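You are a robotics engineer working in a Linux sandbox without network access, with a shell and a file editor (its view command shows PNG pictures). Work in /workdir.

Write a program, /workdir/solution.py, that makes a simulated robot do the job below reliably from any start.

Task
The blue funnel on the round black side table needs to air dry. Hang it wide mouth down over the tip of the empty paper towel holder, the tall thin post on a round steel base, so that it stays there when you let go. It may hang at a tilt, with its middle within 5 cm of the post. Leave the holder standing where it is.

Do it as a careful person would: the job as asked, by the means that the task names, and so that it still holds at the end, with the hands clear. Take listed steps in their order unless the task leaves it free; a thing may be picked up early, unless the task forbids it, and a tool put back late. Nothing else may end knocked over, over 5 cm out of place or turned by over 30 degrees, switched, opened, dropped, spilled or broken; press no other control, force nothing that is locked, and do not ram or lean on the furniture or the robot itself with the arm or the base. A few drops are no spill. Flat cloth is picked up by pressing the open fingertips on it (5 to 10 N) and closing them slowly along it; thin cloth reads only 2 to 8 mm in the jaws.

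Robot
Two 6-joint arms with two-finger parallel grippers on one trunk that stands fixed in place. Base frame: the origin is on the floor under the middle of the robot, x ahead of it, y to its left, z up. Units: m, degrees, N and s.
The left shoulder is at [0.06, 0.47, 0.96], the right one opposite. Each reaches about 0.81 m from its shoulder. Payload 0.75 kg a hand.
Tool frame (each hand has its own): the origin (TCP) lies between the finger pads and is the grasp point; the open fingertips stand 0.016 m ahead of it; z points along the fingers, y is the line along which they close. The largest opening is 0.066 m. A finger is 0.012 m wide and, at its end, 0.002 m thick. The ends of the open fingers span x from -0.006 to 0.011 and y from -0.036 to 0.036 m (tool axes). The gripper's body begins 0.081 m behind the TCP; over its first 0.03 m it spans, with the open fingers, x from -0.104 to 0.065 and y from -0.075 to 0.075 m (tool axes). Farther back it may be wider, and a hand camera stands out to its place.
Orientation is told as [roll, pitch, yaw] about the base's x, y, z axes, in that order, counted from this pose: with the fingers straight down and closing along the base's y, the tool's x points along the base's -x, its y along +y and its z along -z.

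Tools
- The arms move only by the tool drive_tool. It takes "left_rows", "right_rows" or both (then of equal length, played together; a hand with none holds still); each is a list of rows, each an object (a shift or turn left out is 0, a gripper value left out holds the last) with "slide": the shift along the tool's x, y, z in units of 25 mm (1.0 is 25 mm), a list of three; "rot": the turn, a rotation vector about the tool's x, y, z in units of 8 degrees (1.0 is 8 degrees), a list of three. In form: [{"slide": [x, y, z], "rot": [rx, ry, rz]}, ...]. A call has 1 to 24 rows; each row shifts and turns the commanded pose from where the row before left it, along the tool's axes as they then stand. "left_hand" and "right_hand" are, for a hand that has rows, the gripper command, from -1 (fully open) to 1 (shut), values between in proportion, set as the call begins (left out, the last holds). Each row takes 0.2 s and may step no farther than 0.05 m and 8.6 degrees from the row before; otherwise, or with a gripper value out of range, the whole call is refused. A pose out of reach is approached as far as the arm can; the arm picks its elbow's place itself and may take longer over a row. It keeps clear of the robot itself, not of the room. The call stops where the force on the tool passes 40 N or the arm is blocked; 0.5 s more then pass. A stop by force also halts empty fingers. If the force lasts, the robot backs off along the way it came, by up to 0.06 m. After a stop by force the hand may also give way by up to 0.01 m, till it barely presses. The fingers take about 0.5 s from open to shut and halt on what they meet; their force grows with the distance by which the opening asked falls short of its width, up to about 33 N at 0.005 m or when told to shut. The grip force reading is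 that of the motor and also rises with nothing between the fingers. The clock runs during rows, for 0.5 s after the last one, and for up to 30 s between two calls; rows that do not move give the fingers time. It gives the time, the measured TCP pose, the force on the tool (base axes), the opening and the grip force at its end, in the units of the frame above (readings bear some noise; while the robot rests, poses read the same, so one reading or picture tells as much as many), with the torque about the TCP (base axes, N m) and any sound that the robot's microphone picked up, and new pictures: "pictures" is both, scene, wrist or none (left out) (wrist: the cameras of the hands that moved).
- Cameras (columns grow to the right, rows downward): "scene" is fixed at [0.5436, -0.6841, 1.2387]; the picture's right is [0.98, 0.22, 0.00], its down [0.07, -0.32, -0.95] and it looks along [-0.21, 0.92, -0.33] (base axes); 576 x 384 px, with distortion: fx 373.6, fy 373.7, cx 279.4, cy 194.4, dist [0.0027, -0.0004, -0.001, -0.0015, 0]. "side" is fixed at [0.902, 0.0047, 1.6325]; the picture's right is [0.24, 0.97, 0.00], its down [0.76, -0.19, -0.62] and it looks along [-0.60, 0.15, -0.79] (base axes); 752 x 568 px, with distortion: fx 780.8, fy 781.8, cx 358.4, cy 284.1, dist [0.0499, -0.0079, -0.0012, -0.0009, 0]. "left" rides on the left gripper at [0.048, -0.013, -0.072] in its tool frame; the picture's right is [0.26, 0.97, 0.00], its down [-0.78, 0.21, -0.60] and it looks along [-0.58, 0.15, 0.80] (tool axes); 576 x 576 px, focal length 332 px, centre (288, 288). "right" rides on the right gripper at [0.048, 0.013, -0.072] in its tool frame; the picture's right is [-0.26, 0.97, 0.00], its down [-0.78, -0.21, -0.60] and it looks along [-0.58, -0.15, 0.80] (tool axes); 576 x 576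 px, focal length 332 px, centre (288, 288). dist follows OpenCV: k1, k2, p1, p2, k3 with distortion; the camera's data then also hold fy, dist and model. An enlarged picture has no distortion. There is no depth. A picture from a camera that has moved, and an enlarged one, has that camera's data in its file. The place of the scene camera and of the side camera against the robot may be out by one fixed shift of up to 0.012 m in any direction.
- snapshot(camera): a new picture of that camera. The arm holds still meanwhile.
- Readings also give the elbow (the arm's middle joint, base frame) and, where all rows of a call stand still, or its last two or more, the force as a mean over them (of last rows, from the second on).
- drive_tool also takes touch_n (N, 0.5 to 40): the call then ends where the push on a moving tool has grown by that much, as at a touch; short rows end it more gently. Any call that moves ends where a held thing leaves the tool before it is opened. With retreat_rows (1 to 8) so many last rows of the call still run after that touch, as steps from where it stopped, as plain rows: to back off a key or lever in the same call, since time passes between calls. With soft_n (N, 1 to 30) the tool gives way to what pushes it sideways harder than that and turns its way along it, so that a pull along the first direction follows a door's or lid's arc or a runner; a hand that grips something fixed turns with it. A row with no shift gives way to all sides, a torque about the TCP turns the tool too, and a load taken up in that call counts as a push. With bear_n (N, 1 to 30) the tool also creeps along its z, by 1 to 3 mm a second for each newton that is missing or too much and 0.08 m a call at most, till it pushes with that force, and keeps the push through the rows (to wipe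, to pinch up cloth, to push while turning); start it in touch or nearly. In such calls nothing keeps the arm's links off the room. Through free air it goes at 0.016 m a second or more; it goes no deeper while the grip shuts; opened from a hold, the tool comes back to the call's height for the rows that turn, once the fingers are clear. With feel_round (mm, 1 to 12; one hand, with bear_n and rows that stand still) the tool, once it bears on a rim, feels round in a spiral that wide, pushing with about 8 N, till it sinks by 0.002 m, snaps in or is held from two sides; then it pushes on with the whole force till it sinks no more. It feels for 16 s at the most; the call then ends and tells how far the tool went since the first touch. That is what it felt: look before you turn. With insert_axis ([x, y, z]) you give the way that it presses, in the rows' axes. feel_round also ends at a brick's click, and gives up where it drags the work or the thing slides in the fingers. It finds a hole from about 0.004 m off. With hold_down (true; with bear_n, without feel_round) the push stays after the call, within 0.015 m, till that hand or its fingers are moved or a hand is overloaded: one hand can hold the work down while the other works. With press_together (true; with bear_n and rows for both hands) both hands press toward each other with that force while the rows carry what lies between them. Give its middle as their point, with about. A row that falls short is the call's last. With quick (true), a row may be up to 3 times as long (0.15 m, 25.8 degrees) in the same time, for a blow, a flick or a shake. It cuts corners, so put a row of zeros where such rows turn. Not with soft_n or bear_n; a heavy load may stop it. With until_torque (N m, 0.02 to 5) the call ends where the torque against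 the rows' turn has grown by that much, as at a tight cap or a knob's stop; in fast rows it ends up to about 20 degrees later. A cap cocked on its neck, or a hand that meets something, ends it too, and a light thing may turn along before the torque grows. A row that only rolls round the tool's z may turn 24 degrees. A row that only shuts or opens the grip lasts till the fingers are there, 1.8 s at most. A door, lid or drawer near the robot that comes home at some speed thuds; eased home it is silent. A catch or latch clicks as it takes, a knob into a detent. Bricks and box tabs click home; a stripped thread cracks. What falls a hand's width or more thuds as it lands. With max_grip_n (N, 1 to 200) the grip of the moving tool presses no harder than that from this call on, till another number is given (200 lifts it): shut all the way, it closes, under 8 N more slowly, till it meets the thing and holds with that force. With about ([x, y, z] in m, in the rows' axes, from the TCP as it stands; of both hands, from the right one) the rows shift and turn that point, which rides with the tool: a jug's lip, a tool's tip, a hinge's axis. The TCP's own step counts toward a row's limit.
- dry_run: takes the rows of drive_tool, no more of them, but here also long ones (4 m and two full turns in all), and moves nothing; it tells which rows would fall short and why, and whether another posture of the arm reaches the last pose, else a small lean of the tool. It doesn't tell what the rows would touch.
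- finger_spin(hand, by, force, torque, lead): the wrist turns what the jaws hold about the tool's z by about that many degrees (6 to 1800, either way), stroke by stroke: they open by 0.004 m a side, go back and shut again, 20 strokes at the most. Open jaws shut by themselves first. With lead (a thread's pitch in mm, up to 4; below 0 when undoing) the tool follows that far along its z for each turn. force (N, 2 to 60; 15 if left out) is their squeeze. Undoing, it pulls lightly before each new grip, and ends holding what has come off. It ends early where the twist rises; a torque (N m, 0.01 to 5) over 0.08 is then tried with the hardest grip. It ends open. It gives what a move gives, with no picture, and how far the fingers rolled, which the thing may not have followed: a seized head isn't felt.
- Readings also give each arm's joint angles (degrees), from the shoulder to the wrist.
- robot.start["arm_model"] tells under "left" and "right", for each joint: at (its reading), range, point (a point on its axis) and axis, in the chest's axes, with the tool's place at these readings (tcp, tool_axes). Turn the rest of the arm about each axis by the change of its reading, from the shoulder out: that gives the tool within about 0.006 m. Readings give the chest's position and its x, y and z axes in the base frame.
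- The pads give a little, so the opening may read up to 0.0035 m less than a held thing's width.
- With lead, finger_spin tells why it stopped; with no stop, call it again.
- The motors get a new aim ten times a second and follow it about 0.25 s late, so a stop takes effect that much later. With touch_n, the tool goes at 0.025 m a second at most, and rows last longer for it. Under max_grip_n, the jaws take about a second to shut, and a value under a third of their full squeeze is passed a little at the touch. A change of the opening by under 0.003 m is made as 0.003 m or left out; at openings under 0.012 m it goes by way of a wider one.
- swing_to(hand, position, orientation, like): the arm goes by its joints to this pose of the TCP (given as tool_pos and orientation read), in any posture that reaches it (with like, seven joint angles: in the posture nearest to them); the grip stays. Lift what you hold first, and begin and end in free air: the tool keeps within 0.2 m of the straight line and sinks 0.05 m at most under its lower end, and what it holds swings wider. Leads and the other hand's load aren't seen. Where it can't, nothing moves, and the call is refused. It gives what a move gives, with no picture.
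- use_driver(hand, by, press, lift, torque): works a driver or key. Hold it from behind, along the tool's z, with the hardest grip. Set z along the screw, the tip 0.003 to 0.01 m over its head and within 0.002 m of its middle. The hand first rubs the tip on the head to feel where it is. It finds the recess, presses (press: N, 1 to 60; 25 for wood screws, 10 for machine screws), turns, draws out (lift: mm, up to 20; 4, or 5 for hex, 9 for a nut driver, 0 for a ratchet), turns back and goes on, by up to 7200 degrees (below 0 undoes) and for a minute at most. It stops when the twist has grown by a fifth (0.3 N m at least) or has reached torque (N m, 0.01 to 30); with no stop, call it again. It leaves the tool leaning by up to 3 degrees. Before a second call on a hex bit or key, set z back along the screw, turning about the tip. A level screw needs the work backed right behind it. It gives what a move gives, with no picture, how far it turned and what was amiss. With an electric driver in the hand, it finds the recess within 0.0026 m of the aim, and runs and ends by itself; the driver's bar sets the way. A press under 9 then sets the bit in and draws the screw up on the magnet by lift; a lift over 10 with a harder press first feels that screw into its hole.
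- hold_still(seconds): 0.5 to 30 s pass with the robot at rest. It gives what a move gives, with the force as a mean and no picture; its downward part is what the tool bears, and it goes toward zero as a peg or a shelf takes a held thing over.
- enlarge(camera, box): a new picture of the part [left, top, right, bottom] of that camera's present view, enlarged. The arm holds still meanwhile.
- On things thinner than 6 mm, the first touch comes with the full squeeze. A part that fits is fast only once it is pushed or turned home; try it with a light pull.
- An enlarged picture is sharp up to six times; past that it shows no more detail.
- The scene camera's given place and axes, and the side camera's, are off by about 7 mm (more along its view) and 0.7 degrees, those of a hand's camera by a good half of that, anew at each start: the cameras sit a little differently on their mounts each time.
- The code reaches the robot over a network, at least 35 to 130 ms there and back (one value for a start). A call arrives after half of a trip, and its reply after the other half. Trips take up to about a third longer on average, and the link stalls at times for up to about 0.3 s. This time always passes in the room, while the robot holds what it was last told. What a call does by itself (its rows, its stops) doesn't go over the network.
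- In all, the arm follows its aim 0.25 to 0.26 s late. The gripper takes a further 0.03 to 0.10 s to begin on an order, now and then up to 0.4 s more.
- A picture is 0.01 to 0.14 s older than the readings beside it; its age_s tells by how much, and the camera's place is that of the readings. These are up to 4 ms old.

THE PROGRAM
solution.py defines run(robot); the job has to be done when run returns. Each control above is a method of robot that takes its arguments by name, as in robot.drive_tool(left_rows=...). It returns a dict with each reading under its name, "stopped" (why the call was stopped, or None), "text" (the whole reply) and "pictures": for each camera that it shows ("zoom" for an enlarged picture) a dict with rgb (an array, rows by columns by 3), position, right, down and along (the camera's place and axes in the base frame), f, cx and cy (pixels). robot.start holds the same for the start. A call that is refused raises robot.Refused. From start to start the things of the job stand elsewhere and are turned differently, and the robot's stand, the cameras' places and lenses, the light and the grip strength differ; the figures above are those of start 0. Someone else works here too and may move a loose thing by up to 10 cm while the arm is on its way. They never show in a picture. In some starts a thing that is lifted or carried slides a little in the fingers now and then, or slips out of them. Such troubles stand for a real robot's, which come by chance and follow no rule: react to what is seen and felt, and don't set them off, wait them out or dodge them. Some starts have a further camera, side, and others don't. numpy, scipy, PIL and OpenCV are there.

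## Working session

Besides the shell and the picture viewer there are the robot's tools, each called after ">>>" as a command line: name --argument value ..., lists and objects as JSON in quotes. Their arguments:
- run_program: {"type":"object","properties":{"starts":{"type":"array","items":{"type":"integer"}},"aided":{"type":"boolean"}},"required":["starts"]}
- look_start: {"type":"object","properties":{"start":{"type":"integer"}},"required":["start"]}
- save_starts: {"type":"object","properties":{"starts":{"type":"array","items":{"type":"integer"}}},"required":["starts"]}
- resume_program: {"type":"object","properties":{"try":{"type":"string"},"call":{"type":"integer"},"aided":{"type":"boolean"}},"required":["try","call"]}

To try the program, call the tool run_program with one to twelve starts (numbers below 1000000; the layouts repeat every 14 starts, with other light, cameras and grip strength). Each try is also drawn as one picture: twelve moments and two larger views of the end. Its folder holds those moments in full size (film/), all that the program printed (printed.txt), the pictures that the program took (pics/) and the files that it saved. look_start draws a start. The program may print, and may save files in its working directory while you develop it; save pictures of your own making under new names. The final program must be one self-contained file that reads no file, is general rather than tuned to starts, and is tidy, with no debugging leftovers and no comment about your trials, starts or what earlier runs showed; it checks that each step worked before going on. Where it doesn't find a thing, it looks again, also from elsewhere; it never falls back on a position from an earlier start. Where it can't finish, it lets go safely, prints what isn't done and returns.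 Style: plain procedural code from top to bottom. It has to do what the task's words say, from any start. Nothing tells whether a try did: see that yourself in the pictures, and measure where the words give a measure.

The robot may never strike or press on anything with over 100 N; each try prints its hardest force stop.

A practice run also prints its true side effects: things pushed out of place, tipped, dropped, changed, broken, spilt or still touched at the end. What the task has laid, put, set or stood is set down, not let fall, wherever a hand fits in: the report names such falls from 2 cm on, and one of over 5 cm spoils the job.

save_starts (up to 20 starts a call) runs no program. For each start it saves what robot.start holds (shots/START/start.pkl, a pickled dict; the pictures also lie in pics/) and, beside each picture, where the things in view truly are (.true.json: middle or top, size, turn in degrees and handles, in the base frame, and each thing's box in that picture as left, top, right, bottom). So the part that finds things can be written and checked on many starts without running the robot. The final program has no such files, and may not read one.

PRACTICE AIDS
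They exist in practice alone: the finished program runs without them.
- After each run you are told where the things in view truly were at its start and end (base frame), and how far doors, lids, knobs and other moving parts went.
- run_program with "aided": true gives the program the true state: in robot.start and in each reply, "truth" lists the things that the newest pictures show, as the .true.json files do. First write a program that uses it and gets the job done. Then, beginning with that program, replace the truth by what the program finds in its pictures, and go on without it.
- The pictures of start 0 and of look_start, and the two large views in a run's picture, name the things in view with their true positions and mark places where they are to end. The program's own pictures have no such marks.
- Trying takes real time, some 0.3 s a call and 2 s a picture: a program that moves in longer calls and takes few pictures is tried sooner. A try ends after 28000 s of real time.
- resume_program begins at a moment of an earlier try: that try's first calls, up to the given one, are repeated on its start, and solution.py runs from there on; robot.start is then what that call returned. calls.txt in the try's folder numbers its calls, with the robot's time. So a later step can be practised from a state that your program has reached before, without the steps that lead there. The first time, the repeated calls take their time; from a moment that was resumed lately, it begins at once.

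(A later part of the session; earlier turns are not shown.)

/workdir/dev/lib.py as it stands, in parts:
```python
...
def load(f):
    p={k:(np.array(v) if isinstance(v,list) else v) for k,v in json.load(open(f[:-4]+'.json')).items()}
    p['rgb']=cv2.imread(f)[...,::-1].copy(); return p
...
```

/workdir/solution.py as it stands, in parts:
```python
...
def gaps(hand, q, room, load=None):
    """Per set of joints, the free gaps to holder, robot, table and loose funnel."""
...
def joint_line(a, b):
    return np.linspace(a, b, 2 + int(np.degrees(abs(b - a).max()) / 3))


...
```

```bash
cd /workdir && md5sum solution.py && ls runs/023_start120077 runs/023_start120077/film && cat runs/023_start120077/printed.txt && sed -n 35,60p runs/023_start120077/calls.txt | cut -c1-400
```

```text
550158f70fe0f996f12c8d242e025f80  solution.py
runs/023_start120077:
calls.txt
film
film.png
pics
printed.txt
solution.py

runs/023_start120077/film:
00_0s.png
01_11s.png
02_23s.png
03_28s.png
04_41s.png
05_54s.png
06_68s.png
07_79s.png
08_96s.png
09_101s.png
10_113s.png
11_124s.png
Trouble: the funnel isn't where it was.
Trouble: the funnel slipped out of the fingers.
Done: the funnel hangs on the post.
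35 40.0 s snapshot
36 40.8 s drive_tool
37 40.9 s snapshot
38 42.3 s drive_tool
39 43.7 s drive_tool
40 45.3 s drive_tool
41 45.3 s snapshot
42 48.7 s drive_tool
43 52.3 s drive_tool
44 54.1 s drive_tool
45 56.9 s drive_tool
46 58.5 s drive_tool
47 58.5 s snapshot
48 62.0 s drive_tool
49 62.1 s snapshot
50 64.0 s drive_tool
51 64.1 s snapshot
52 68.0 s drive_tool
53 68.1 s snapshot
54 68.4 s snapshot
55 69.7 s drive_tool
56 69.8 s snapshot
57 69.9 s snapshot
58 72.8 s drive_tool
59 72.9 s snapshot
60 74.0 s drive_tool
```

```bash
cd /workdir && cat dev/p0_head.py dev/p2_plan.py
```

```text
"""Hang the blue funnel, wide mouth down, over the tip of the paper towel holder.

One hand takes the funnel by its spout, guided by its own camera. The camera of
the other hand watches funnel and post together and guides the funnel on.
Places are in the base frame, in metres. A pose of a hand is (point, axes); a
pose of a thing is (middle of its foot, unit vector along its axis).
"""
import cv2
import numpy as np
from scipy.spatial.transform import Rotation

UP = np.array([0.0, 0.0, 1.0])
HANDS = ("left", "right")
OTHER = {"left": "right", "right": "left"}
SIDE = {"left": 1.0, "right": -1.0}

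# The things, as (radius, height) along their profiles.
FUNNEL = np.array([[0, 0], [.0575, 0], [.0575, .0056], [.0084, .0714], [.0063, .125], [0, .125]])
HOLDER = np.array([[0, 0], [.073, 0], [.073, .015], [.007, .020], [.007, .313], [.0177, .313],
                   [.0177, .349], [.014, .353], [0, .353]])
POST = HOLDER[-1, 1]
GRIP = 0.092           # height of the grip on the spout above the funnel's mouth
SEAT = 0.060           # depth to which the post's tip enters a hanging funnel
APPROACH = 0.070       # from how far the fingers go straight at the spout
LIFT = 0.055           # how far the funnel is first lifted straight up
HOVER = 0.060          # height over the post's tip to which the funnel's mouth is carried
UPRIGHT = 14           # degrees of lean that a standing thing may seem to have through the cameras' errors
BLUE = 0.18            # blueness from which a pixel may be the funnel's
TRIES = 7              # how often the job is begun before it is given up
LOOKOUTS = 0.30, 0.44  # how far ahead of the robot the cameras are held to search the table

# The robot: links, joint ranges, the plank it stands on, and balls (x, y, z, radius) round a hand.
SHOULDER = {hand: np.array([0.06, 0.47 * SIDE[hand], 0.96]) for hand in HANDS}
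UPPER_ARM, FOREARM, HAND_LENGTH = 0.306, 0.300, 0.200
CRANK = np.radians(11.3)
PLANK = np.array([[-0.3, -0.62, 0.77], [0.17, 0.62, 0.83]])
CAMERA = np.array([0.048, 0.0, -0.072])
HAND_BALLS = np.array([[.002, .03, .006, .010], [.002, -.03, .006, .010],
                       [0, .04, -.05, .022], [0, -.04, -.05, .022], [.048, 0, -.08, .022],
                       [.03, .05, -.105, .032], [.03, -.05, -.105, .032], [-.02, .05, -.105, .032],
                       [-.02, -.05, -.105, .032], [-.08, 0, -.10, .03], [-.05, 0, -.135, .04],
                       [0, 0, -.15, .045]])


class Trouble(Exception):
    """A step did not work out."""


def unit(v):
    return v / np.linalg.norm(v, axis=-1, keepdims=True)


def level(v):
    return v * [1, 1, 0]


def angle(a, b):
    return np.degrees(np.arccos(np.clip(unit(a) @ unit(b), -1, 1)))


def turn(vector):
    return Rotation.from_rotvec(vector).as_matrix()


def turn_onto(a, b):
    """The shortest rotation that takes direction a to direction b."""
    return Rotation.align_vectors([b], [a])[0].as_matrix()


def across(axis, hint):
    """The unit vector square to axis that lies nearest to hint."""
    return unit(hint - (hint @ axis) * axis + 1e-7 * np.cross(axis, [0.3, 0.8, 0.5]))


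def tip_of(holder):
    return holder[0] + POST * holder[1]


# ---------------------------------------------------------------- planning
# Joints are in radians: waist, upper arm and forearm (both from the vertical), roll, bend, spin.

def spin_z(a):
    c, s, o = np.cos(a), np.sin(a), np.zeros_like(a)
    return np.stack([c, -s, o, s, c, o, o, o, o + 1], -1).reshape(np.shape(a) + (3, 3))


def spin_y(a):
    c, s, o = np.cos(a), np.sin(a), np.zeros_like(a)
    return np.stack([c, o, s, o, o + 1, o, -s, o, c], -1).reshape(np.shape(a) + (3, 3))


def forward(hand, q):
    """Tool point, tool axes, elbow and wrist for one or many sets of joints."""
    waist = spin_z(q[..., 0])
    fore = waist @ spin_y(q[..., 2])
    elbow = SHOULDER[hand] + UPPER_ARM * (waist @ spin_y(q[..., 1]))[..., 2]
    wrist = elbow + FOREARM * fore[..., 2]
    axes = fore @ spin_z(q[..., 3]) @ spin_y(q[..., 4]) @ spin_z(q[..., 5])
    return wrist + HAND_LENGTH * axes[..., 2], axes, elbow, wrist


def spare_range(q):
    """How many degrees the joints keep from the nearest end of their useful ranges."""
    q = np.degrees(q)
    shoulder = q[..., 1] - np.degrees(CRANK)
    elbow = q[..., 2] - shoulder
    return np.min([70 - shoulder, shoulder + 60, (elbow - 24) / 2, 170 - elbow, 170 - abs(q[..., 3]),
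                   126 - q[..., 4], q[..., 4] + 105, 173 - abs(q[..., 5]), 130 - abs(q[..., 0])], 0)


def inverse(hand, pose, near=None, spare=0):
    """Joints for a pose, with the wrist posture nearest to the joints near; None if out of reach."""
    point, axes = pose
    v = point - HAND_LENGTH * axes[:, 2] - SHOULDER[hand]
    d = np.linalg.norm(v)
    if not 0.05 < d < UPPER_ARM + FOREARM:
        return None
    lean = np.arctan2(np.hypot(v[0], v[1]), v[2])
    waist = np.arctan2(v[1], v[0])
    upper = lean - np.arccos((UPPER_ARM ** 2 + d * d - FOREARM ** 2) / (2 * UPPER_ARM * d))
    fore = lean + np.arccos((FOREARM ** 2 + d * d - UPPER_ARM ** 2) / (2 * FOREARM * d))
    m = (spin_z(waist) @ spin_y(fore)).T @ axes
    best = None
    for sign in (1, -1):
        roll = np.arctan2(sign * m[1, 2], sign * m[0, 2])
        bend = sign * np.arccos(np.clip(m[2, 2], -1, 1))
        rest = (spin_z(roll) @ spin_y(bend)).T @ m
        q = np.array([waist, upper, fore, roll, bend, np.arctan2(rest[1, 0], rest[0, 0])])
        cost = abs(roll) if near is None else abs(q - near)[3:].sum() + abs(roll) / 2
        if spare_range(q) > spare and (best is None or cost < best[0]):
            best = cost, q
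    return None if best is None else best[1]


def balls(hand, q, load=None):
    """Middles and radii of balls that cover the arm and the funnel that it holds (load, tool axes)."""
    point, axes, elbow, wrist = forward(hand, np.atleast_2d(q))
    cover = HAND_BALLS
    if load is not None:
        u = across(load[1], UP)
        a = np.arange(8)[:, None] * np.pi / 4
        rim = load[0] + 0.008 * load[1] + 0.066 * (np.cos(a) * u + np.sin(a) * np.cross(load[1], u))
        cover = np.vstack([cover, np.c_[rim, np.full(8, 0.012)], [*(load[0] + 0.04 * load[1]), 0.04]])
    on_hand = point[:, None] + cover[:, :3] @ axes.transpose(0, 2, 1)
    on_arm = wrist[:, None] + np.linspace(0, 1, 7)[:, None] * (elbow - wrist)[:, None]
    return np.concatenate([on_hand, on_arm], 1), np.r_[cover[:, 3], np.full(7, 0.036)]


def gaps(hand, q, room, load=None):
    """Per set of joints, the free gaps to holder, robot, table and loose funnel."""
    p, r = balls(hand, q, load)
    far = np.full(len(p), 1.0)
    own = np.linalg.norm(p - np.clip(p, *PLANK), axis=-1)
    own = np.minimum(own, np.hypot(p[..., 0] + 0.05, p[..., 1]) - 0.09)
    own = np.minimum(own, np.linalg.norm(p - SHOULDER[hand], axis=-1) - 0.09)
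    if room.get("arm") is not None:
        centres, radii = room["arm"]
        own = np.minimum(own, (np.linalg.norm(p[:, :, None] - centres[0], axis=-1) - radii).min(-1) - 0.02)
    holder = table = funnel = far
    if room.get("holder") is not None:
        d = p - room["holder"][0]
        out, high = np.hypot(d[..., 0], d[..., 1]), d[..., 2]
        post = np.hypot(out, np.maximum(high - POST + 0.018, 0)) - 0.018
        holder = (post - r).min(1)
        base = np.hypot(np.maximum(out - 0.073, 0), np.maximum(high - 0.02, 0))
        table = (np.minimum(high, base) - r).min(1)
    if room.get("funnel") is not None and load is None:
        middle = room["funnel"][0] + 0.045 * room["funnel"][1]
        funnel = (np.linalg.norm(p - middle, axis=-1) - r - 0.08).min(1)
    return np.stack([holder, (own - r).min(1), table, funnel], -1)


def joint_line(a, b):
    return np.linspace(a, b, 2 + int(np.degrees(abs(b - a).max()) / 3))


def heading(hand, point):
    return np.arctan2(*(point - SHOULDER[hand])[1::-1])


def route(hand, start, goal, room, load=None):
    """A list of joint sets from start to goal with safe gaps all along, or None."""
    safe = np.array([0.07, 0.035, 0.05, 0.04])
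    ends = gaps(hand, np.array([start, goal]), room, load)

    def shortfall(way):
        q = np.vstack([joint_line(a, b) for a, b in zip(way, way[1:])])
        points = forward(hand, q)[0]
        # Near an end that is itself tight, the gap only has to grow on the way out of it.
        away = np.linalg.norm(points[:, None] - points[[0, -1]], axis=-1)
        need = np.minimum(safe, (ends - 0.003 + 0.15 * away[..., None]).min(1))
        return np.maximum(need - gaps(hand, q, room, load), 0).max(0).sum()

    # Straight if that is clear; else up from the lower end, more or less aside, and then across.
    best = shortfall([start, goal]), [start, (start + goal) / 2, goal]
    low, high = sorted((start, goal), key=lambda q: forward(hand, q)[0][2])
    point, axes = forward(hand, low)[:2]
    top = max(forward(hand, high)[0][2] + 0.02, 1.10)
    for reach in (0, 0.06, 0.12, 0.18):
        for a in np.arange(8 if reach else 1) * np.pi / 4:
            if best[0] == 0:
                return best[1]
            aside = level(point) + reach * spin_z(a)[:, 0]
            turned = spin_z(heading(hand, aside) - heading(hand, point)) @ axes
            column = [low]
            for z in (point[2] + 0.02, (point[2] + top) / 2, top):
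                q = inverse(hand, (aside + z * UP, turned), column[-1])
                if q is not None:
                    column.append(q)
                    way = column + [high] if low is start else [high] + column[::-1]
                    best = min(best, (shortfall(way), way), key=lambda tried: tried[0])
    # Failing that, bend the best of these ways at random.
    chance = np.random.default_rng(0)
    for _ in range(300):
        way, at = list(best[1]), chance.integers(1, len(best[1]) - 1)
        way[at] = way[at] + chance.normal(0, 0.15, 6)
        if best[0] > 0.002 and spare_range(way[at]) > 2:
            best = min(best, (shortfall(way), way), key=lambda tried: tried[0])
    return best[1] if best[0] < 0.02 else None


def gaze(target, back, distance, sideways, offset):
    """The hand pose whose camera sees target from direction back, offset degrees beside the tool's z."""
    y = across(back, sideways)
    axes = np.column_stack([np.cross(y, -back), y, -back]) @ spin_y(np.radians(offset))
    return target + distance * back - axes @ CAMERA, axes


def grip_pose(funnel, z, height):
    """The hand on the spout, with the fingers pointing along z and the camera on the mouth's side."""
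    foot, axis = funnel
    x = across(z, -axis)
    return foot + height * axis, np.column_stack([x, np.cross(z, x), z])


def drawn_back(pose, distance):
    return pose[0] - distance * pose[1][:, 2], pose[1]


def raised(pose, height):
    return pose[0] + height * UP, pose[1]


def standoff_pose(funnel, grip):
    """Where the hand halts before a grip, with the whole funnel in its view."""
    back = unit(0.5 * UP - grip[1][:, 2])
    return gaze(funnel[0] + 0.04 * funnel[1], back, 0.24, grip[1][:, 1], 18)


def in_hand(funnel, pose):
    """The funnel's pose in the tool axes of a hand at pose."""
    return pose[1].T @ (funnel[0] - pose[0]), pose[1].T @ funnel[1]


def carrying_pose(hand, load, tip, depth, lean, swerve):
    """The hand pose that holds the funnel mouth down, with tip on its axis and depth inside it.

    The spout leans toward the shoulder by lean degrees; the fingers point swerve degrees off the arm.
    """
    frame = spin_z(heading(hand, tip) + np.radians(swerve)) @ spin_y(-np.radians(lean))
    ahead = across(load[1], UP)
    axes = frame @ np.array([ahead, np.cross(load[1], ahead), load[1]])
    return tip - depth * frame[:, 2] - axes @ load[0], axes


def strain(q):
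    """A cost for joints near the ends of their ranges, and for a wrist so straight that it wobbles."""
    if q is None:
        return np.inf
    return max(12 - spare_range(q), 0) / 4 + max(18 - np.degrees(abs(q[4])), 0) / 20


def hover_pose(hand, load, tip):
    """The easiest pose from which to lower the funnel on to tip (None if there is none), and its cost."""
    best = None, np.inf
    for swerve in (0, 30, -30, 60, -60):
        for lean in (0, 10, -10, 20, -20):
            cost = abs(swerve) / 30 + abs(lean) / 8
            if cost < best[1]:
                poses = [carrying_pose(hand, load, tip, depth, lean, swerve) for depth in (-HOVER, SEAT)]
                cost += sum(strain(inverse(hand, pose, spare=1)) for pose in poses)
                best = min(best, (poses[0], cost), key=lambda tried: tried[1])
    return best


def grip_options(funnel, room, height, spare):
    """Ways (hand, fingers' direction) to take the spout at this height and reach the post, the best first."""
    options = []
    for hand in HANDS:
        out = across(funnel[1], unit(level(funnel[0] - SHOULDER[hand])) if funnel[1][2] > 0.7 else -UP)
        for slant in range(15, 100, 5):
            ahead = np.sin(np.radians(slant)) * out - np.cos(np.radians(slant)) * funnel[1]
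            load = in_hand(funnel, grip_pose(funnel, ahead, height))
            hover, later = hover_pose(hand, load, tip_of(room["holder"]))
            for swerve in (0, 15, -15, 30, -30, 45, -45, 60, -60, 80, -80, 100, -100) if hover else ():
                grip = grip_pose(funnel, turn(np.radians(swerve) * funnel[1]) @ ahead, height)
                q = inverse(hand, grip, spare=spare)
                if q is None:
                    continue
                others = [inverse(hand, pose, q) for pose in (
                    standoff_pose(funnel, grip), drawn_back(grip, APPROACH), raised(grip, LIFT))]
                if any(other is None for other in others):
                    continue
                holder, own, table, _ = gaps(hand, np.array([q, *others]), room).min(0)
                if holder > 0.02 and own > 0.012 and table > -0.012:
                    crowding = max(0.09 - holder, 0) * 60 + max(0.05 - own, 0) * 80 + max(0.005 - table, 0) * 100
                    cost = later + strain(q) + crowding + abs(swerve) / 30 + abs(slant - 50) / 40
                    options.append((cost, hand, grip[1][:, 2]))
    return [option[1:] for option in sorted(options, key=lambda option: option[0])]
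```

```bash
cd /workdir && cat dev/p3_move.py dev/p4_job.py
```

```text
# ---------------------------------------------------------------- moving
# world holds the robot, its last readings, the things' poses and what each hand carries.

def joints(world, hand):
    a, mirror = np.radians(world["now"][hand + "_joint angles"]), -SIDE[hand]
    return np.array([mirror * a[0], a[1] + CRANK, a[1] + a[3], mirror * a[4], a[5], mirror * a[6]])


def hand_pose(world, hand):
    return forward(hand, joints(world, hand))[:2]


def room_for(world, hand):
    return {"holder": world["holder"], "funnel": world["funnel"],
            "arm": balls(OTHER[hand], joints(world, OTHER[hand]), world["load"][OTHER[hand]])}


def rows_along(hand, way, step):
    """drive_tool rows that lead through sets of joints, in steps of at most step metres."""
    q = np.vstack([way[0]] + [joint_line(a, b)[1:] for a, b in zip(way, way[1:])])
    points, axes = forward(hand, q)[:2]
    turns = Rotation.from_matrix(axes)
    lengths = np.max([np.linalg.norm(np.diff(points, axis=0), axis=1) / step,
                      np.degrees((turns[:-1].inv() * turns[1:]).magnitude()) / 6,
                      np.degrees(abs(np.diff(q, axis=0))).max(1) / 8], 0)
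    marks = np.r_[0, np.cumsum(lengths + 1e-6)]
    at = np.linspace(0, marks[-1], 1 + int(np.ceil(marks[-1])))
    points, axes = forward(hand, np.column_stack([np.interp(at, marks, joint) for joint in q.T]))[:2]
    turns = Rotation.from_matrix(axes)
    slides = turns[:-1].inv().apply(np.diff(points, axis=0)) / 0.025
    rots = np.degrees((turns[:-1].inv() * turns[1:]).as_rotvec()) / 8
    return [{"slide": slide.tolist(), "rot": rot.tolist()} for slide, rot in zip(slides, rots)]


def holds_spout(world, hand):
    return 0.006 < world["now"][hand + "_width"] < 0.022


def check_load(world):
    for hand in HANDS:
        if world["load"][hand] is not None and not holds_spout(world, hand):
            world["load"][hand] = None
            raise Trouble("the funnel slipped out of the fingers")


def drive(world, hand, rows, **options):
    """Play rows; tells whether they ran to their end."""
    for first in range(0, len(rows), 24):
        world["now"] = world["robot"].drive_tool(**{hand + "_rows": rows[first:first + 24]}, **options)
        check_load(world)
        if world["now"]["stopped"]:
            print(f"The {hand} hand stopped: {world['now']['stopped']}")
            return False
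    return True


def slide_to(world, hand, pose, step=0.012, tries=1, within=0.002):
    """Go to a pose nearby. The soft joints leave a rest, which further tries take up."""
    for _ in range(tries):
        start = joints(world, hand)
        goal = inverse(hand, pose, start, -4)
        if goal is None or not drive(world, hand, rows_along(hand, [start, goal], step)):
            return False
        if np.linalg.norm(hand_pose(world, hand)[0] - pose[0]) < within:
            break
    return True


def way_to(world, hand, pose):
    start = joints(world, hand)
    goal = inverse(hand, pose, start)
    return None if goal is None else route(hand, start, goal, room_for(world, hand), world["load"][hand])


def travel(world, hand, pose, within=0.03):
    """Go to a pose by a way that keeps clear of everything known."""
    for _ in range(4):
        way = way_to(world, hand, pose)
        if way is None:
            raise Trouble(f"the {hand} hand has no clear way")
        drive(world, hand, rows_along(hand, way, 0.03 if world["load"][hand] is None else 0.022))
        point, axes = hand_pose(world, hand)
        twist = np.degrees(Rotation.from_matrix(axes.T @ pose[1]).magnitude())
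        if np.linalg.norm(point - pose[0]) < within and twist < 6:
            return
    raise Trouble(f"the {hand} hand did not get where it should")


def set_fingers(world, hand, command):
    drive(world, hand, [{}] * 3, **{hand + "_hand": command})


def picture(world, hand):
    return world["robot"].snapshot(camera=hand)["pictures"][hand]


def close_up(world, hand, pic, points):
    """An enlarged picture of the part of pic in which the points lie."""
    pixels = project(pic, points.reshape(-1, 3))
    size = np.array(pic["rgb"].shape[1::-1])
    half = np.clip(np.ptp(pixels, axis=0).max() / 2 + 8, 48, size.min() / 2)
    middle = np.clip((pixels.min(0) + pixels.max(0)) / 2, half, size - half)
    box = [int(v) for v in np.r_[middle - half, middle + half]]
    return world["robot"].enlarge(camera=hand, box=box)["pictures"]["zoom"]


# ---------------------------------------------------------------- the job

def watch_pose(hand, target, eye, offset):
    """The hand pose that shows target from eye, in the gap between the fingers."""
    back, distance = unit(eye - target), np.linalg.norm(eye - target)
    sideways = unit(np.cross(back + 0.2 * unit(level(SHOULDER[hand] - target)), UP))
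    return gaze(target - 0.1 * SIDE[hand] * distance * sideways, back, distance, sideways, offset)


def lookout_pose(hand, target, out=LOOKOUTS[0]):
    """High on the hand's own side, out of the other arm's way, facing target."""
    return watch_pose(hand, target, np.array([out, 0.36 * SIDE[hand], 1.22]), 20)


def seen_in(pic):
    """Funnel and holder in one picture, each None if it isn't there, and how sure the funnel's pose is.

    The post shows the true vertical, so the funnel is placed more surely when both are in view.
    """
    funnel, sure = find_funnel(pic)
    holder, holder_score = find_holder(pic)
    if sure < 0.7:
        funnel = None
    if holder_score < 0.75:
        return funnel, None, sure
    return funnel and righted(funnel, pic, holder[1]), righted(holder, pic, holder[1]), sure + 0.2


def agreed(sightings):
    """Of several (sureness, pose), the mean of the surest and of those nearly as sure that agree with it."""
    surest, (foot, axis) = max(sightings, key=lambda sighting: sighting[0])
    near = [pose for sure, pose in sightings
            if sure > surest - 0.12 and np.linalg.norm(pose[0] - foot) < 0.07 and angle(pose[1], axis) < 25]
    foot, axis = np.mean(near, 0)
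    return foot, unit(axis)


def note_holder(world, hand, holder):
    """Take the holder to stand at the mean of each hand's last sighting; tells if it has moved.

    The two arms err differently, so a sighting is compared with the same hand's if there is one.
    """
    sightings = world["sightings"]
    earlier, tolerance = (sightings[hand], 0.03) if hand in sightings else (sightings.get(OTHER[hand]), 0.08)
    moved = earlier is not None and np.linalg.norm(level(holder[0] - earlier)) > tolerance
    if moved:
        sightings.clear()
    sightings[hand] = holder[0]
    world["holder"] = np.mean(list(sightings.values()), 0), UP
    return moved


def survey(world, lookouts):
    """Find funnel and holder with both hands' cameras, turned from each lookout to one place after another."""
    table = 0.6 if world["holder"] is None else world["holder"][0][2]
    targets = [level(world[name][0]) for name in ("holder", "funnel") if world[name] is not None]
    targets += [np.array([x, y, 0]) for x, y in ((.5, 0), (.35, .15), (.35, -.15), (.7, .2), (.7, -.2))]
    funnels, holder_seen = [], False
    for out in lookouts:
        for target in targets:
            for hand in HANDS:
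                pose = lookout_pose(hand, target + table * UP, out)
                if way_to(world, hand, pose) is None:
                    continue
                travel(world, hand, pose)
                funnel, holder, sure = seen_in(picture(world, hand))
                if holder is not None:
                    holder_seen = True
                    note_holder(world, hand, holder)
                if funnel is not None:
                    funnels.append((sure, funnel))
            if funnels and world["holder"] is not None:
                world["funnel"] = at_rest(agreed(funnels), world["holder"])
                if holder_seen or hangs(world["funnel"], world["holder"]):
                    return
    raise Trouble("the " + ("holder" if funnels else "funnel") + " is nowhere to be seen")


def at_rest(funnel, holder):
    """A roughly known funnel, set squarely on the table if it seems to stand there."""
    if angle(funnel[1], UP) < UPRIGHT and abs(funnel[0][2] - holder[0][2]) < 0.08:
        return level(funnel[0]) + holder[0][2] * UP, UP
    return funnel


def hangs(funnel, holder):
    """Whether a funnel that no hand holds is up on the post, mouth down."""
    d = funnel[0] + 0.0625 * funnel[1] - tip_of(holder)
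    return angle(funnel[1], holder[1]) < 50 and np.linalg.norm(d) < 0.08


def plan_grip(world):
    """A hand, its fingers' direction and a height on the spout, with clear ways there and on to the post.

    A funnel at the very end of the arm's reach is taken higher up. Ways that failed twice come last.
    """
    funnel, room = world["funnel"], {"holder": world["holder"], "funnel": world["funnel"]}
    for height, spare in ((GRIP, 1), (GRIP + 0.012, 1), (GRIP + 0.022, -4)):
        options = grip_options(funnel, room, height, spare)
        options.sort(key=lambda way: sum(way[0] == hand and angle(way[1], z) < 20 for hand, z in world["missed"]) // 2)
        for hand, z in options[:12]:
            grip = grip_pose(funnel, z, height)
            load, start = in_hand(funnel, grip), joints(world, hand)
            before = inverse(hand, standoff_pose(funnel, grip), start)
            lifted = inverse(hand, raised(grip, LIFT), before)
            over = inverse(hand, hover_pose(hand, load, tip_of(world["holder"]))[0], lifted)
            if route(hand, start, before, room) and route(hand, lifted, over, room, load):
                return hand, z, height
    raise Trouble("neither hand can take the funnel and reach the post with it")


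def check_holder(world, hand):
    """Look at the holder from this hand's lookout; tells if it has moved."""
    pose = lookout_pose(hand, world["holder"][0])
    point, axes = hand_pose(world, hand)
    if np.linalg.norm(point - pose[0]) > 0.04 or angle(axes[:, 1], pose[1][:, 1]) > 8:
        travel(world, hand, pose)
    pic = picture(world, hand)
    holder, score = find_holder(pic)
    return score > 0.75 and note_holder(world, hand, righted(holder, pic, holder[1]))


def come_to_funnel(world):
    """Bring a hand to the standoff, planning anew while the things aren't where they were."""
    for _ in range(4):
        hand, z, height = plan_grip(world)
        if check_holder(world, OTHER[hand]):
            continue
        travel(world, hand, standoff_pose(world["funnel"], grip_pose(world["funnel"], z, height)))
        pic = picture(world, hand)
        seen, score = find_funnel(pic, world["funnel"])
        if score < 0.6:
            raise Trouble("the funnel isn't where it was")
        funnel = at_rest(righted(seen, pic, seen[1]) if angle(seen[1], UP) < UPRIGHT else seen, world["holder"])
        shift = np.linalg.norm(funnel[0] - world["funnel"][0]) + angle(funnel[1], world["funnel"][1]) / 500
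        world["funnel"] = funnel
        if shift < 0.035 and not check_holder(world, OTHER[hand]):
            return hand, z, height, seen
    raise Trouble("the things keep moving")


def close_in(world, hand, z, height, seen):
    """Bring the open fingers round the spout in steps, aiming anew after each by the hand's own camera."""
    steps = [APPROACH, 0.04, 0.015, 0]
    travel(world, hand, drawn_back(grip_pose(seen, z, height), APPROACH))
    for _ in range(11):
        aim = grip_pose(seen, z, height)[0]
        seen, score = find_funnel(picture(world, hand), seen)
        if score < 0.65:
            raise Trouble("the funnel isn't where it was")
        grip, (point, axes) = grip_pose(seen, z, height), hand_pose(world, hand)
        shift, miss = np.linalg.norm(grip[0] - aim), abs(axes.T @ (grip[0] - point))
        q = inverse(hand, grip, joints(world, hand), -4)
        if shift > 0.025 + steps[0] / 2 or q is None or gaps(hand, q, room_for(world, hand))[0, 0] < 0:
            raise Trouble("the funnel isn't where the hand can take it as planned")
        if (miss < [0.004, 0.003, 0.004]).all():
            return
        if len(steps) > 1 and shift < 0.008 + steps[0] / 6:
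            steps.pop(0)
        if not slide_to(world, hand, drawn_back(grip, steps[0]), 0.015, tries=2, within=0.004):
            raise Trouble("the hand didn't get to the spout")
    if (miss > 0.009).any():
        raise Trouble("the fingers didn't get round the spout")


def take_funnel(world):
    """Grip the spout and lift the funnel; gives the hand that holds it."""
    hand, z, height, seen = come_to_funnel(world)
    world["missed"].append((hand, z))
    close_in(world, hand, z, height, seen)
    set_fingers(world, hand, 0.3)
    set_fingers(world, hand, 1)
    if not holds_spout(world, hand):
        raise Trouble("the fingers missed the spout")
    world["missed"].pop()
    point, axes = hand_pose(world, hand)
    world["taken from"] = point - height * world["funnel"][1], axes
    world["load"][hand] = in_hand((world["taken from"][0], world["funnel"][1]), (point, axes))
    slide_to(world, hand, raised((point, axes), LIFT))
    look_at_load(world, hand)
    return hand


def look_at_load(world, hand):
    """See how the funnel sits in the fingers now."""
    (point, axes), (foot, axis) = hand_pose(world, hand), world["load"][hand]
    seen, score = find_funnel(picture(world, hand), (point + axes @ foot, axes @ axis))
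    if score > 0.6 and np.linalg.norm(np.cross(point - seen[0], seen[1])) < 0.02:
        world["load"][hand] = in_hand(seen, (point, axes))


def take_watch(world, hand, skip):
    """Put the free hand's camera where it sees base, post and funnel together; skip that many places."""
    tip = tip_of(world["holder"])
    home = unit(level(SHOULDER[hand] - tip))
    poses = [watch_pose(hand, tip, tip + distance * spin_z(np.radians(swing * SIDE[hand])) @ home + 0.10 * UP, 44)
             for distance, swing in ((.33, 0), (.33, -20), (.40, 20), (.40, 0), (.33, 20), (.40, -20), (.48, 0))]
    poses = [pose for pose in poses if way_to(world, hand, pose) is not None]
    if not poses:
        raise Trouble("the free hand can't get a view of the post")
    travel(world, hand, poses[skip % len(poses)])


def measure_holder(world, hand):
    """The holder as this hand's camera sees it, refined on enlarged pictures of its knob and base."""
    pic = picture(world, hand)
    holder, score = find_holder(pic)
    if score > 0.6:
        knob, base = (close_up(world, hand, pic, part) for part in np.split(rings(HOLDER, holder), [3])[::-1])
        holder, score = fit_holder([pic, knob, base], holder, 0.003)
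    if score < 0.7:
        raise Trouble("the free hand's camera doesn't make out the holder")
    note_holder(world, hand, righted(holder, pic, holder[1]))
    return holder


def watch(world, hand, holder):
    """The funnel as this hand's camera sees it, provided that the holder is still as it was measured."""
    pic = picture(world, hand)
    again, score = fit([pic], HOLDER, holder, 0.006)
    if score < 0.5 or np.linalg.norm(project(pic, again[0]) - project(pic, holder[0])) > 4:
        raise Trouble("the holder isn't where it was")
    funnel, score = find_funnel(pic, (tip_of(holder), holder[1]))
    if score > 0.3:
        finer, finer_score = find_funnel(close_up(world, hand, pic, rings(FUNNEL, funnel)), funnel)
        if finer_score > score / 2:
            funnel, score = finer, max(score, finer_score)
    if score < 0.45 or np.linalg.norm(funnel[0] - tip_of(holder)) > 0.2:
        raise Trouble("the free hand's camera doesn't make out the funnel")
    return funnel


def offsets(holder, funnel):
    """How deep the post's tip is inside the mouth, and how far beside the funnel's axis."""
    d = tip_of(holder) - funnel[0]
    return d @ funnel[1], np.linalg.norm(np.cross(d, funnel[1]))


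def steer(world, hand, holder, funnel, depth):
    """Move the held funnel so that the post's tip lies on its axis, depth inside the mouth.

    While it is clear of the post, it is also turned upright as far as the arm easily can.
    """
    fix = turn_onto(holder[1], UP)
    point, axes = hand_pose(world, hand)
    foot, axis = fix @ (funnel[0] - tip_of(holder)), fix @ funnel[1]
    lever = axes @ world["load"][hand][0]
    options = []
    for share in (0, 0.5, 1) if depth < 0 and angle(axis, UP) > 3 else (0,):
        tilt = turn(share * Rotation.from_matrix(turn_onto(axis, UP)).as_rotvec())
        pose = point + (-depth * tilt @ axis - foot) + lever - tilt @ lever, tilt @ axes
        options.append((strain(inverse(hand, pose, joints(world, hand))) + angle(tilt @ axis, UP) / 8, pose))
    slide_to(world, hand, min(options, key=lambda option: option[0])[1], 0.008, tries=3)


def line_up(world, hand, holder):
    """Bring the funnel's axis over the post's tip; gives the funnel as last seen."""
    for step in range(8):
        funnel = watch(world, OTHER[hand], holder)
        depth, beside = offsets(holder, funnel)
        if beside < 0.004 + 0.001 * step and depth > -0.06 and (step or angle(funnel[1], holder[1]) < 5):
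            return funnel
        if depth > -0.015 and beside > 0.02:
            slide_to(world, hand, raised(hand_pose(world, hand), depth + 0.04), tries=2)
        else:
            steer(world, hand, holder, funnel, -0.035)
    raise Trouble("the funnel can't be lined up with the post")


def lower_on(world, hand, holder, funnel):
    """Lower the funnel till its cone is just about to meet the knob."""
    seat = SEAT - 0.011 * np.linalg.norm(np.cross(funnel[1], holder[1]))
    depth, beside = offsets(holder, funnel)
    for goal in (0.01, 0.038, seat - 0.004, seat - 0.003, seat - 0.003, seat - 0.003):
        steer(world, hand, holder, funnel, min(goal, seat - 1.3 * min(beside, 0.03)))
        funnel = watch(world, OTHER[hand], holder)
        depth, beside = offsets(holder, funnel)
        if depth > seat - 0.008 and beside < 0.006:
            return
    if depth < seat - 0.016 or beside > 0.012:
        raise Trouble("the funnel didn't go down on the post")


def let_go(world, hand):
    """Open the fingers, gently at first, and draw the hand back along them; tells if it got clear."""
    if world["load"][hand] is not None:
        world["load"][hand] = None
        set_fingers(world, hand, 0.4)
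    set_fingers(world, hand, -1)
    pose = hand_pose(world, hand)
    for back in (0.10, 0.06, 0.03):
        if slide_to(world, hand, raised(drawn_back(pose, back), 0.4 * back)):
            return True
    return False


def hang_funnel(world, hand):
    """Carry the funnel over the post, lower it on and let go; tells whether it hangs."""
    for view in range(4):
        hover = hover_pose(hand, world["load"][hand], tip_of(world["holder"]))[0]
        if hover is None:
            raise Trouble("the post is out of reach with this grip")
        travel(world, hand, hover, 0.025)
        look_at_load(world, hand)
        take_watch(world, OTHER[hand], view)
        height = hand_pose(world, hand)[0][2]
        try:
            holder = measure_holder(world, OTHER[hand])
            lower_on(world, hand, holder, line_up(world, hand, holder))
        except Trouble as trouble:
            if world["load"][hand] is None:
                raise
            print(f"Looking again from elsewhere: {trouble}.")
            point, axes = hand_pose(world, hand)
            slide_to(world, hand, (level(point) + height * UP, axes), tries=2, within=0.01)
            continue
        world["funnel"] = tip_of(world["holder"]) - SEAT * UP, UP
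        if not let_go(world, hand):
            raise Trouble("the hand can't draw back from the funnel")
        world["now"] = world["robot"].hold_still(seconds=2)
        return hangs(watch(world, OTHER[hand], holder), holder)
    raise Trouble("the funnel can't be brought on to the post")


def put_back(world, hand):
    """Set the held funnel down where it was taken from, and let go."""
    foot, axes = world["taken from"]
    pose = foot - axes @ world["load"][hand][0], axes
    travel(world, hand, raised(pose, LIFT))
    slide_to(world, hand, raised(pose, 0.003), 0.008, tries=2, within=0.004)
    let_go(world, hand)


def back_off(world):
    """After trouble: put a held funnel back, open the hands and draw them away from the things."""
    for hand in HANDS:
        if world["load"][hand] is not None:
            put_back(world, hand)
        elif world["now"][hand + "_width"] < 0.06 or hand_pose(world, hand)[0][2] < 0.77:
            let_go(world, hand)


def run(robot):
    """Look, take and hang; after any trouble back off and begin again with a fresh look."""
    world = {"robot": robot, "now": robot.start, "load": dict.fromkeys(HANDS),
             "holder": None, "funnel": None, "sightings": {}, "missed": []}
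    for camera, pic in robot.start["pictures"].items():
        if camera in HANDS:
            funnel, holder, _ = seen_in(pic)
            world["funnel"], world["holder"] = funnel or world["funnel"], holder or world["holder"]
    for tries in range(TRIES + 1):
        try:
            back_off(world)
            if tries < TRIES:
                survey(world, np.roll(LOOKOUTS, tries // 2))
                if hangs(world["funnel"], world["holder"]) or hang_funnel(world, take_funnel(world)):
                    print("Done: the funnel hangs on the post.")
                    return
        except (Trouble, robot.Refused) as trouble:
            print(f"Trouble: {trouble}.")
    print("Not done: the funnel does not hang on the post.")
```

View /workdir/runs/023_start120077/film/05_54s.png

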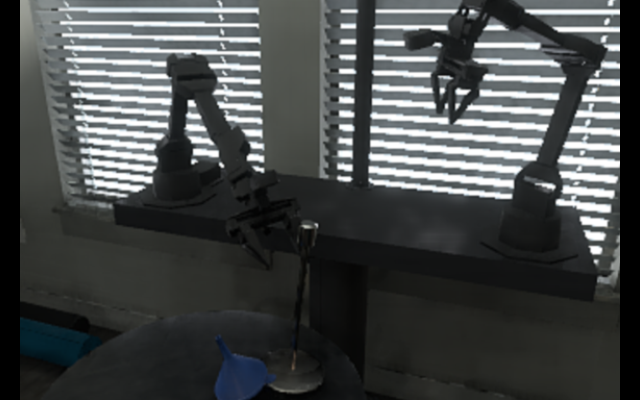

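View /workdir/runs/023_start120077/film.png

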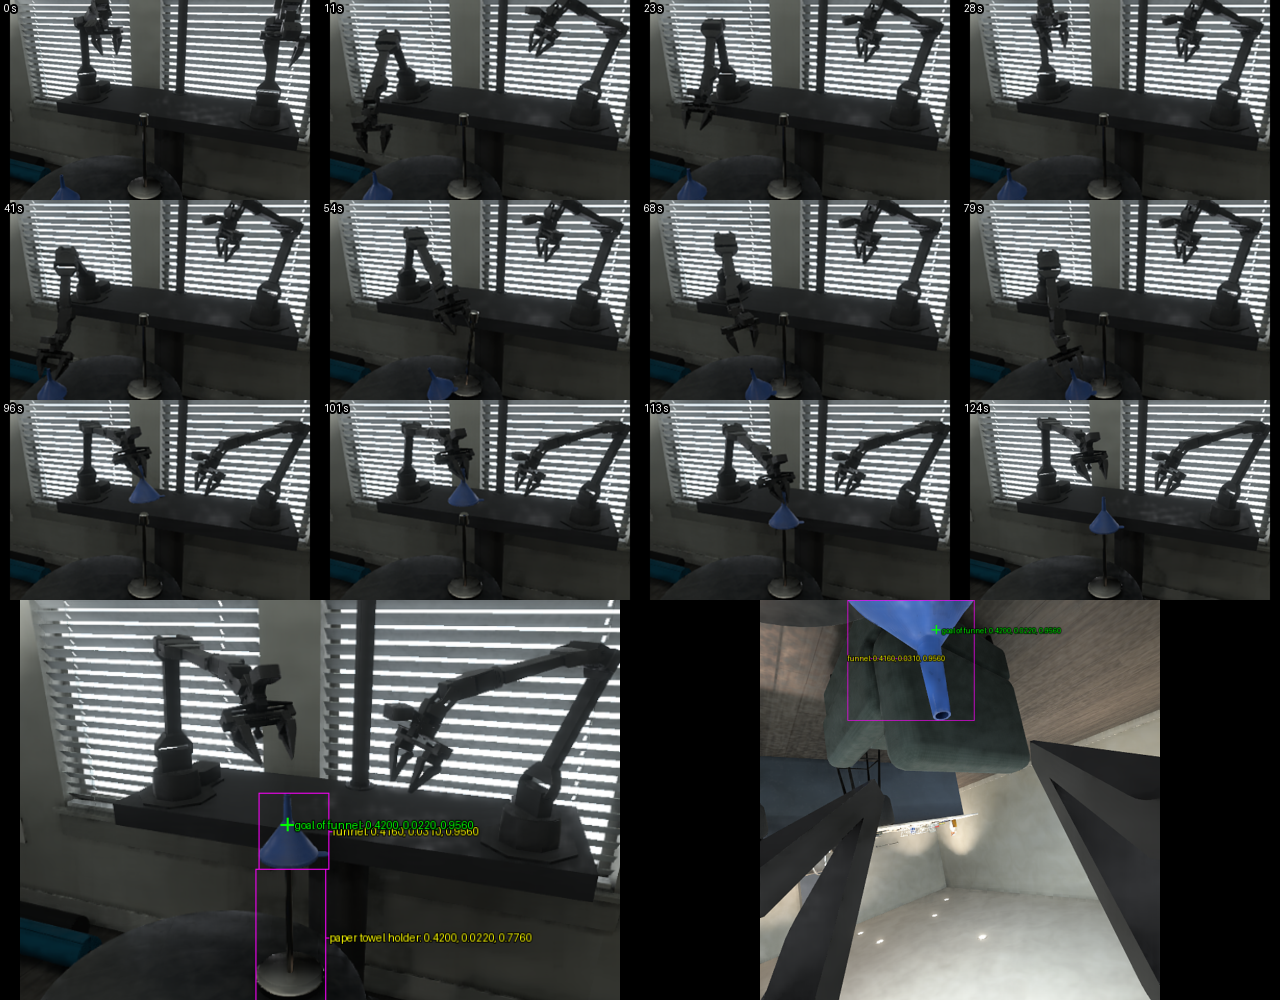

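```bash
cd /workdir && cat dev/p9_debug.py && cat dev/p8_test.py && cat build.sh && ls runs/023_start120077/pics && cat runs/023_start120077/calls.txt | head -50
```

```text
# ---- development logging
np.set_printoptions(precision=4, suppress=True, linewidth=200)
def _true(world):
    T={t['name']:t for t in world.get('truth') or []}
    return T
def _wrap():
    g=globals()
    W={}
    def wrap(name,after):
        f=g[name]
        def w(*a,**k):
            if a and isinstance(a[0],dict) and 'robot' in a[0]: W['w']=a[0]
            r=f(*a,**k); after(r,*a,**k); return r
        g[name]=w
    mm=lambda v:(np.asarray(v)*1000).round(1)
    def a_drive(r,world,hand,rows,**k):
        n=world['now']
        if n.get('truth'): W['T']={t['name']:t for t in n['truth']}
        print(f"   t{n['time_s']} {hand[0]} {len(rows)} rows {k or ''} at {n[hand+'_tool_pos']} q {[round(x) for x in n[hand+'_joint angles']]} F {np.linalg.norm(n[hand+'_force']):.0f} w {n[hand+'_width']}", [l for l in n['text'].split('\n') if 'short' in l or 'sound' in l or 'heard' in l] or '')
    wrap('drive',a_drive)
    def a_ff(r,pic,expected=None):
        if r[0] is None: print('  funnel none'); return
        s=f'  funnel {r[1]:.2f} {r[0][0]} tilt {angle(r[0][1],UP):.1f}'
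        if expected is not None and 'w' in W:
            for h in HANDS:
                p,R=hand_pose(W['w'],h)
                if np.linalg.norm(p-pic['position'])<.1: s+=f' grip in tool {mm(R.T@(r[0][0]+GRIP*r[0][1]-p))} axis {(R.T@r[0][1]).round(2)}'
        print(s)
    wrap('find_funnel',a_ff)
    wrap('find_holder',lambda r,pic: print('  holder none' if r[0] is None else f'  holder {r[1]:.2f} {righted(r[0],pic,r[0][1])[0]} tilt {angle(r[0][1],UP):.1f}'))
    wrap('plan_grip',lambda r,world: print('PLAN',r[0],round(angle(r[1],-world['funnel'][1])),round(angle(level(r[1]),level(world['funnel'][0]-SHOULDER[r[0]]))),r[2],world['funnel'],world['holder'][0]))
    wrap('look_at_load',lambda r,world,hand: print('  LOAD h',mm(-world['load'][hand][0]@world['load'][hand][1]),world['load'][hand][1].round(2)))
    wrap('measure_holder',lambda r,world,hand: print('  measured',r))
    def a_watch(r,world,hand,holder=None):
        h,f=holder,r; fix=turn_onto(h[1],UP); rel=fix@(f[0]+.0625*f[1]-tip_of(h))
        s=f'WATCH depth,beside {mm(offsets(h,f))} tilt {angle(h[1],f[1]):.1f} rel {mm(rel)}'
        if 'truth' in world['robot'].start:
            T={t['name']:t for t in world['robot'].snapshot(camera=hand)['truth']}
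            if len(T)==2:
                y=np.radians(T['funnel']['yaw']); tr=np.array(T['funnel']['centre'])-.01*np.array([np.cos(y),np.sin(y),0])-np.array(T['paper towel holder']['centre'])-[0,0,.1765]
                s+=f" true {mm(tr)} tilt {T['funnel']['tilt']} ERR {mm(rel-tr)}"
        print(s)
    wrap('watch',a_watch)
_wrap()
_run=run
def run(robot):
    import io,contextlib,traceback
    b=io.StringIO()
    with contextlib.redirect_stdout(b):
        try: _run(robot)
        except Exception: print('CRASH',traceback.format_exc())
    open('log.txt','w').write(b.getvalue())
    print(' | '.join(l[:110] for l in b.getvalue().split('\n') if l[:1] not in (' ','') and not l.startswith(('WATCH','PLAN'))))

_survey=survey
def survey(world,lookouts): return _survey(world,np.roll(lookouts,1))
#!/bin/sh
cd /workdir/dev; cat p0_head.py p1_see.py p2_plan.py p3_move.py p4_job.py > ../solution.py
[ "$1" = debug ] && cat p9_debug.py >> ../solution.py
python3 -c "import ast;ast.parse(open('/workdir/solution.py').read())"; wc -l ../solution.py
000_left.json
000_left.png
000_right.json
000_right.png
000_scene.json
000_scene.png
000_side.json
000_side.png
002_left.json
002_left.png
005_right.json
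005_right.png
006_left.json
006_left.png
008_right.json
008_right.png
009_left.json
009_left.png
012_right.json
012_right.png
013_left.json
013_left.png
015_right.json
015_right.png
016_left.json
016_left.png
019_right.json
019_right.png
024_left.json
024_left.png
026_right.json
026_right.png
027_left.json
027_left.png
030_right.json
030_right.png
031_left.json
031_left.png
034_right.json
034_right.png
037_right.json
037_right.png
039_right.json
039_right.png
041_right.json
041_right.png
044_right.json
044_right.png
048_right.json
048_right.png
056_left.json
056_left.png
059_right.json
059_right.png
061_left.json
061_left.png
064_right.json
064_right.png
065_left.json
065_left.png
067_right.json
067_right.png
068_left.json
068_left.png
070_right.json
070_right.png
074_right.json
074_right.png
077_right.json
077_right.png
079_right.json
079_right.png
082_right.json
082_right.png
086_right.json
086_right.png
090_right.json
090_right.png
093_left.json
093_left.png
094_zoom.json
094_zoom.png
095_zoom.json
095_zoom.png
096_left.json
096_left.png
097_zoom.json
097_zoom.png
102_left.json
102_left.png
103_zoom.json
103_zoom.png
107_left.json
107_left.png
108_zoom.json
108_zoom.png
113_left.json
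113_left.png
114_zoom.json
114_zoom.png
117_left.json
117_left.png
118_zoom.json
118_zoom.png
120_left.json
120_left.png
121_zoom.json
121_zoom.png
127_left.json
127_left.png
128_zoom.json
128_zoom.png
1 4.0 s drive_tool
2 4.1 s snapshot
3 5.8 s drive_tool
4 5.9 s snapshot
5 6.8 s snapshot
6 10.7 s drive_tool
7 10.7 s snapshot
8 11.1 s snapshot
9 12.4 s drive_tool
10 12.5 s snapshot
11 12.8 s snapshot
12 14.3 s drive_tool
13 14.3 s snapshot
14 14.5 s snapshot
15 17.2 s drive_tool
16 17.2 s snapshot
17 18.9 s drive_tool
18 21.7 s drive_tool
19 23.1 s drive_tool
20 23.1 s snapshot
21 27.6 s drive_tool
22 27.7 s snapshot
23 28.2 s snapshot
24 32.6 s drive_tool
25 32.6 s snapshot
26 32.8 s snapshot
27 35.2 s drive_tool
28 35.3 s snapshot
29 36.5 s drive_tool
30 37.3 s drive_tool
31 37.4 s snapshot
32 38.6 s drive_tool
33 38.7 s snapshot
34 39.9 s drive_tool
35 40.0 s snapshot
36 40.8 s drive_tool
37 40.9 s snapshot
38 42.3 s drive_tool
39 43.7 s drive_tool
40 45.3 s drive_tool
41 45.3 s snapshot
42 48.7 s drive_tool
43 52.3 s drive_tool
44 54.1 s drive_tool
45 56.9 s drive_tool
46 58.5 s drive_tool
47 58.5 s snapshot
48 62.0 s drive_tool
49 62.1 s snapshot
50 64.0 s drive_tool
```

```bash
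cd /workdir && cp solution.py dev/final_v2.py && cat > dev/p8_test.py <<'EOF'

_route=route
def route(hand,start,goal,room,load=None):
    r=_route(hand,start,goal,room,load)
    if r is not None and load is not None:
        print('  ROUTE',hand,'holder',room['holder'][0],'load',load)
        q=np.vstack([joint_line(a,b) for a,b in zip(r,r[1:])])
        g=gaps(hand,q,room,load)
        print('   way',[np.degrees(w).round(1).tolist() for w in r])
        print('   mingap',g.min(0))
    return r
EOF
./build.sh && cat dev/p8_test.py dev/p9_debug.py >> solution.py; python3 - <<'EOF'
import json
for n in ('039','041','044','048'):
    d=json.load(open(f'/workdir/runs/023_start120077/pics/{n}_right.json')); print(n,d)
EOF
```

```text
1078 ../solution.py
039 {'position': [0.4609, -0.3138, 0.7256], 'right': [-0.1051, 0.978, 0.1803], 'down': [0.083, -0.1721, 0.9815], 'along': [0.991, 0.1182, -0.0631], 'f': 331.7, 'cx': 288.0, 'cy': 288.0, 'age_s': 0.076}
041 {'position': [0.4789, -0.3138, 0.7092], 'right': [-0.1066, 0.9799, 0.1686], 'down': [0.0908, -0.1593, 0.9831], 'along': [0.9902, 0.12, -0.0719], 'f': 331.7, 'cx': 288.0, 'cy': 288.0, 'age_s': 0.072}
044 {'position': [0.4896, -0.313, 0.6999], 'right': [-0.1066, 0.9799, 0.169], 'down': [0.0911, -0.1596, 0.983], 'along': [0.9901, 0.1202, -0.0722], 'f': 331.7, 'cx': 288.0, 'cy': 288.0, 'age_s': 0.076}
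048 {'position': [0.4867, -0.3156, 0.7394], 'right': [-0.0989, 0.9802, 0.1716], 'down': [0.1228, -0.1591, 0.9796], 'along': [0.9875, 0.1179, -0.1047], 'f': 331.7, 'cx': 288.0, 'cy': 288.0, 'age_s': 0.079}
```

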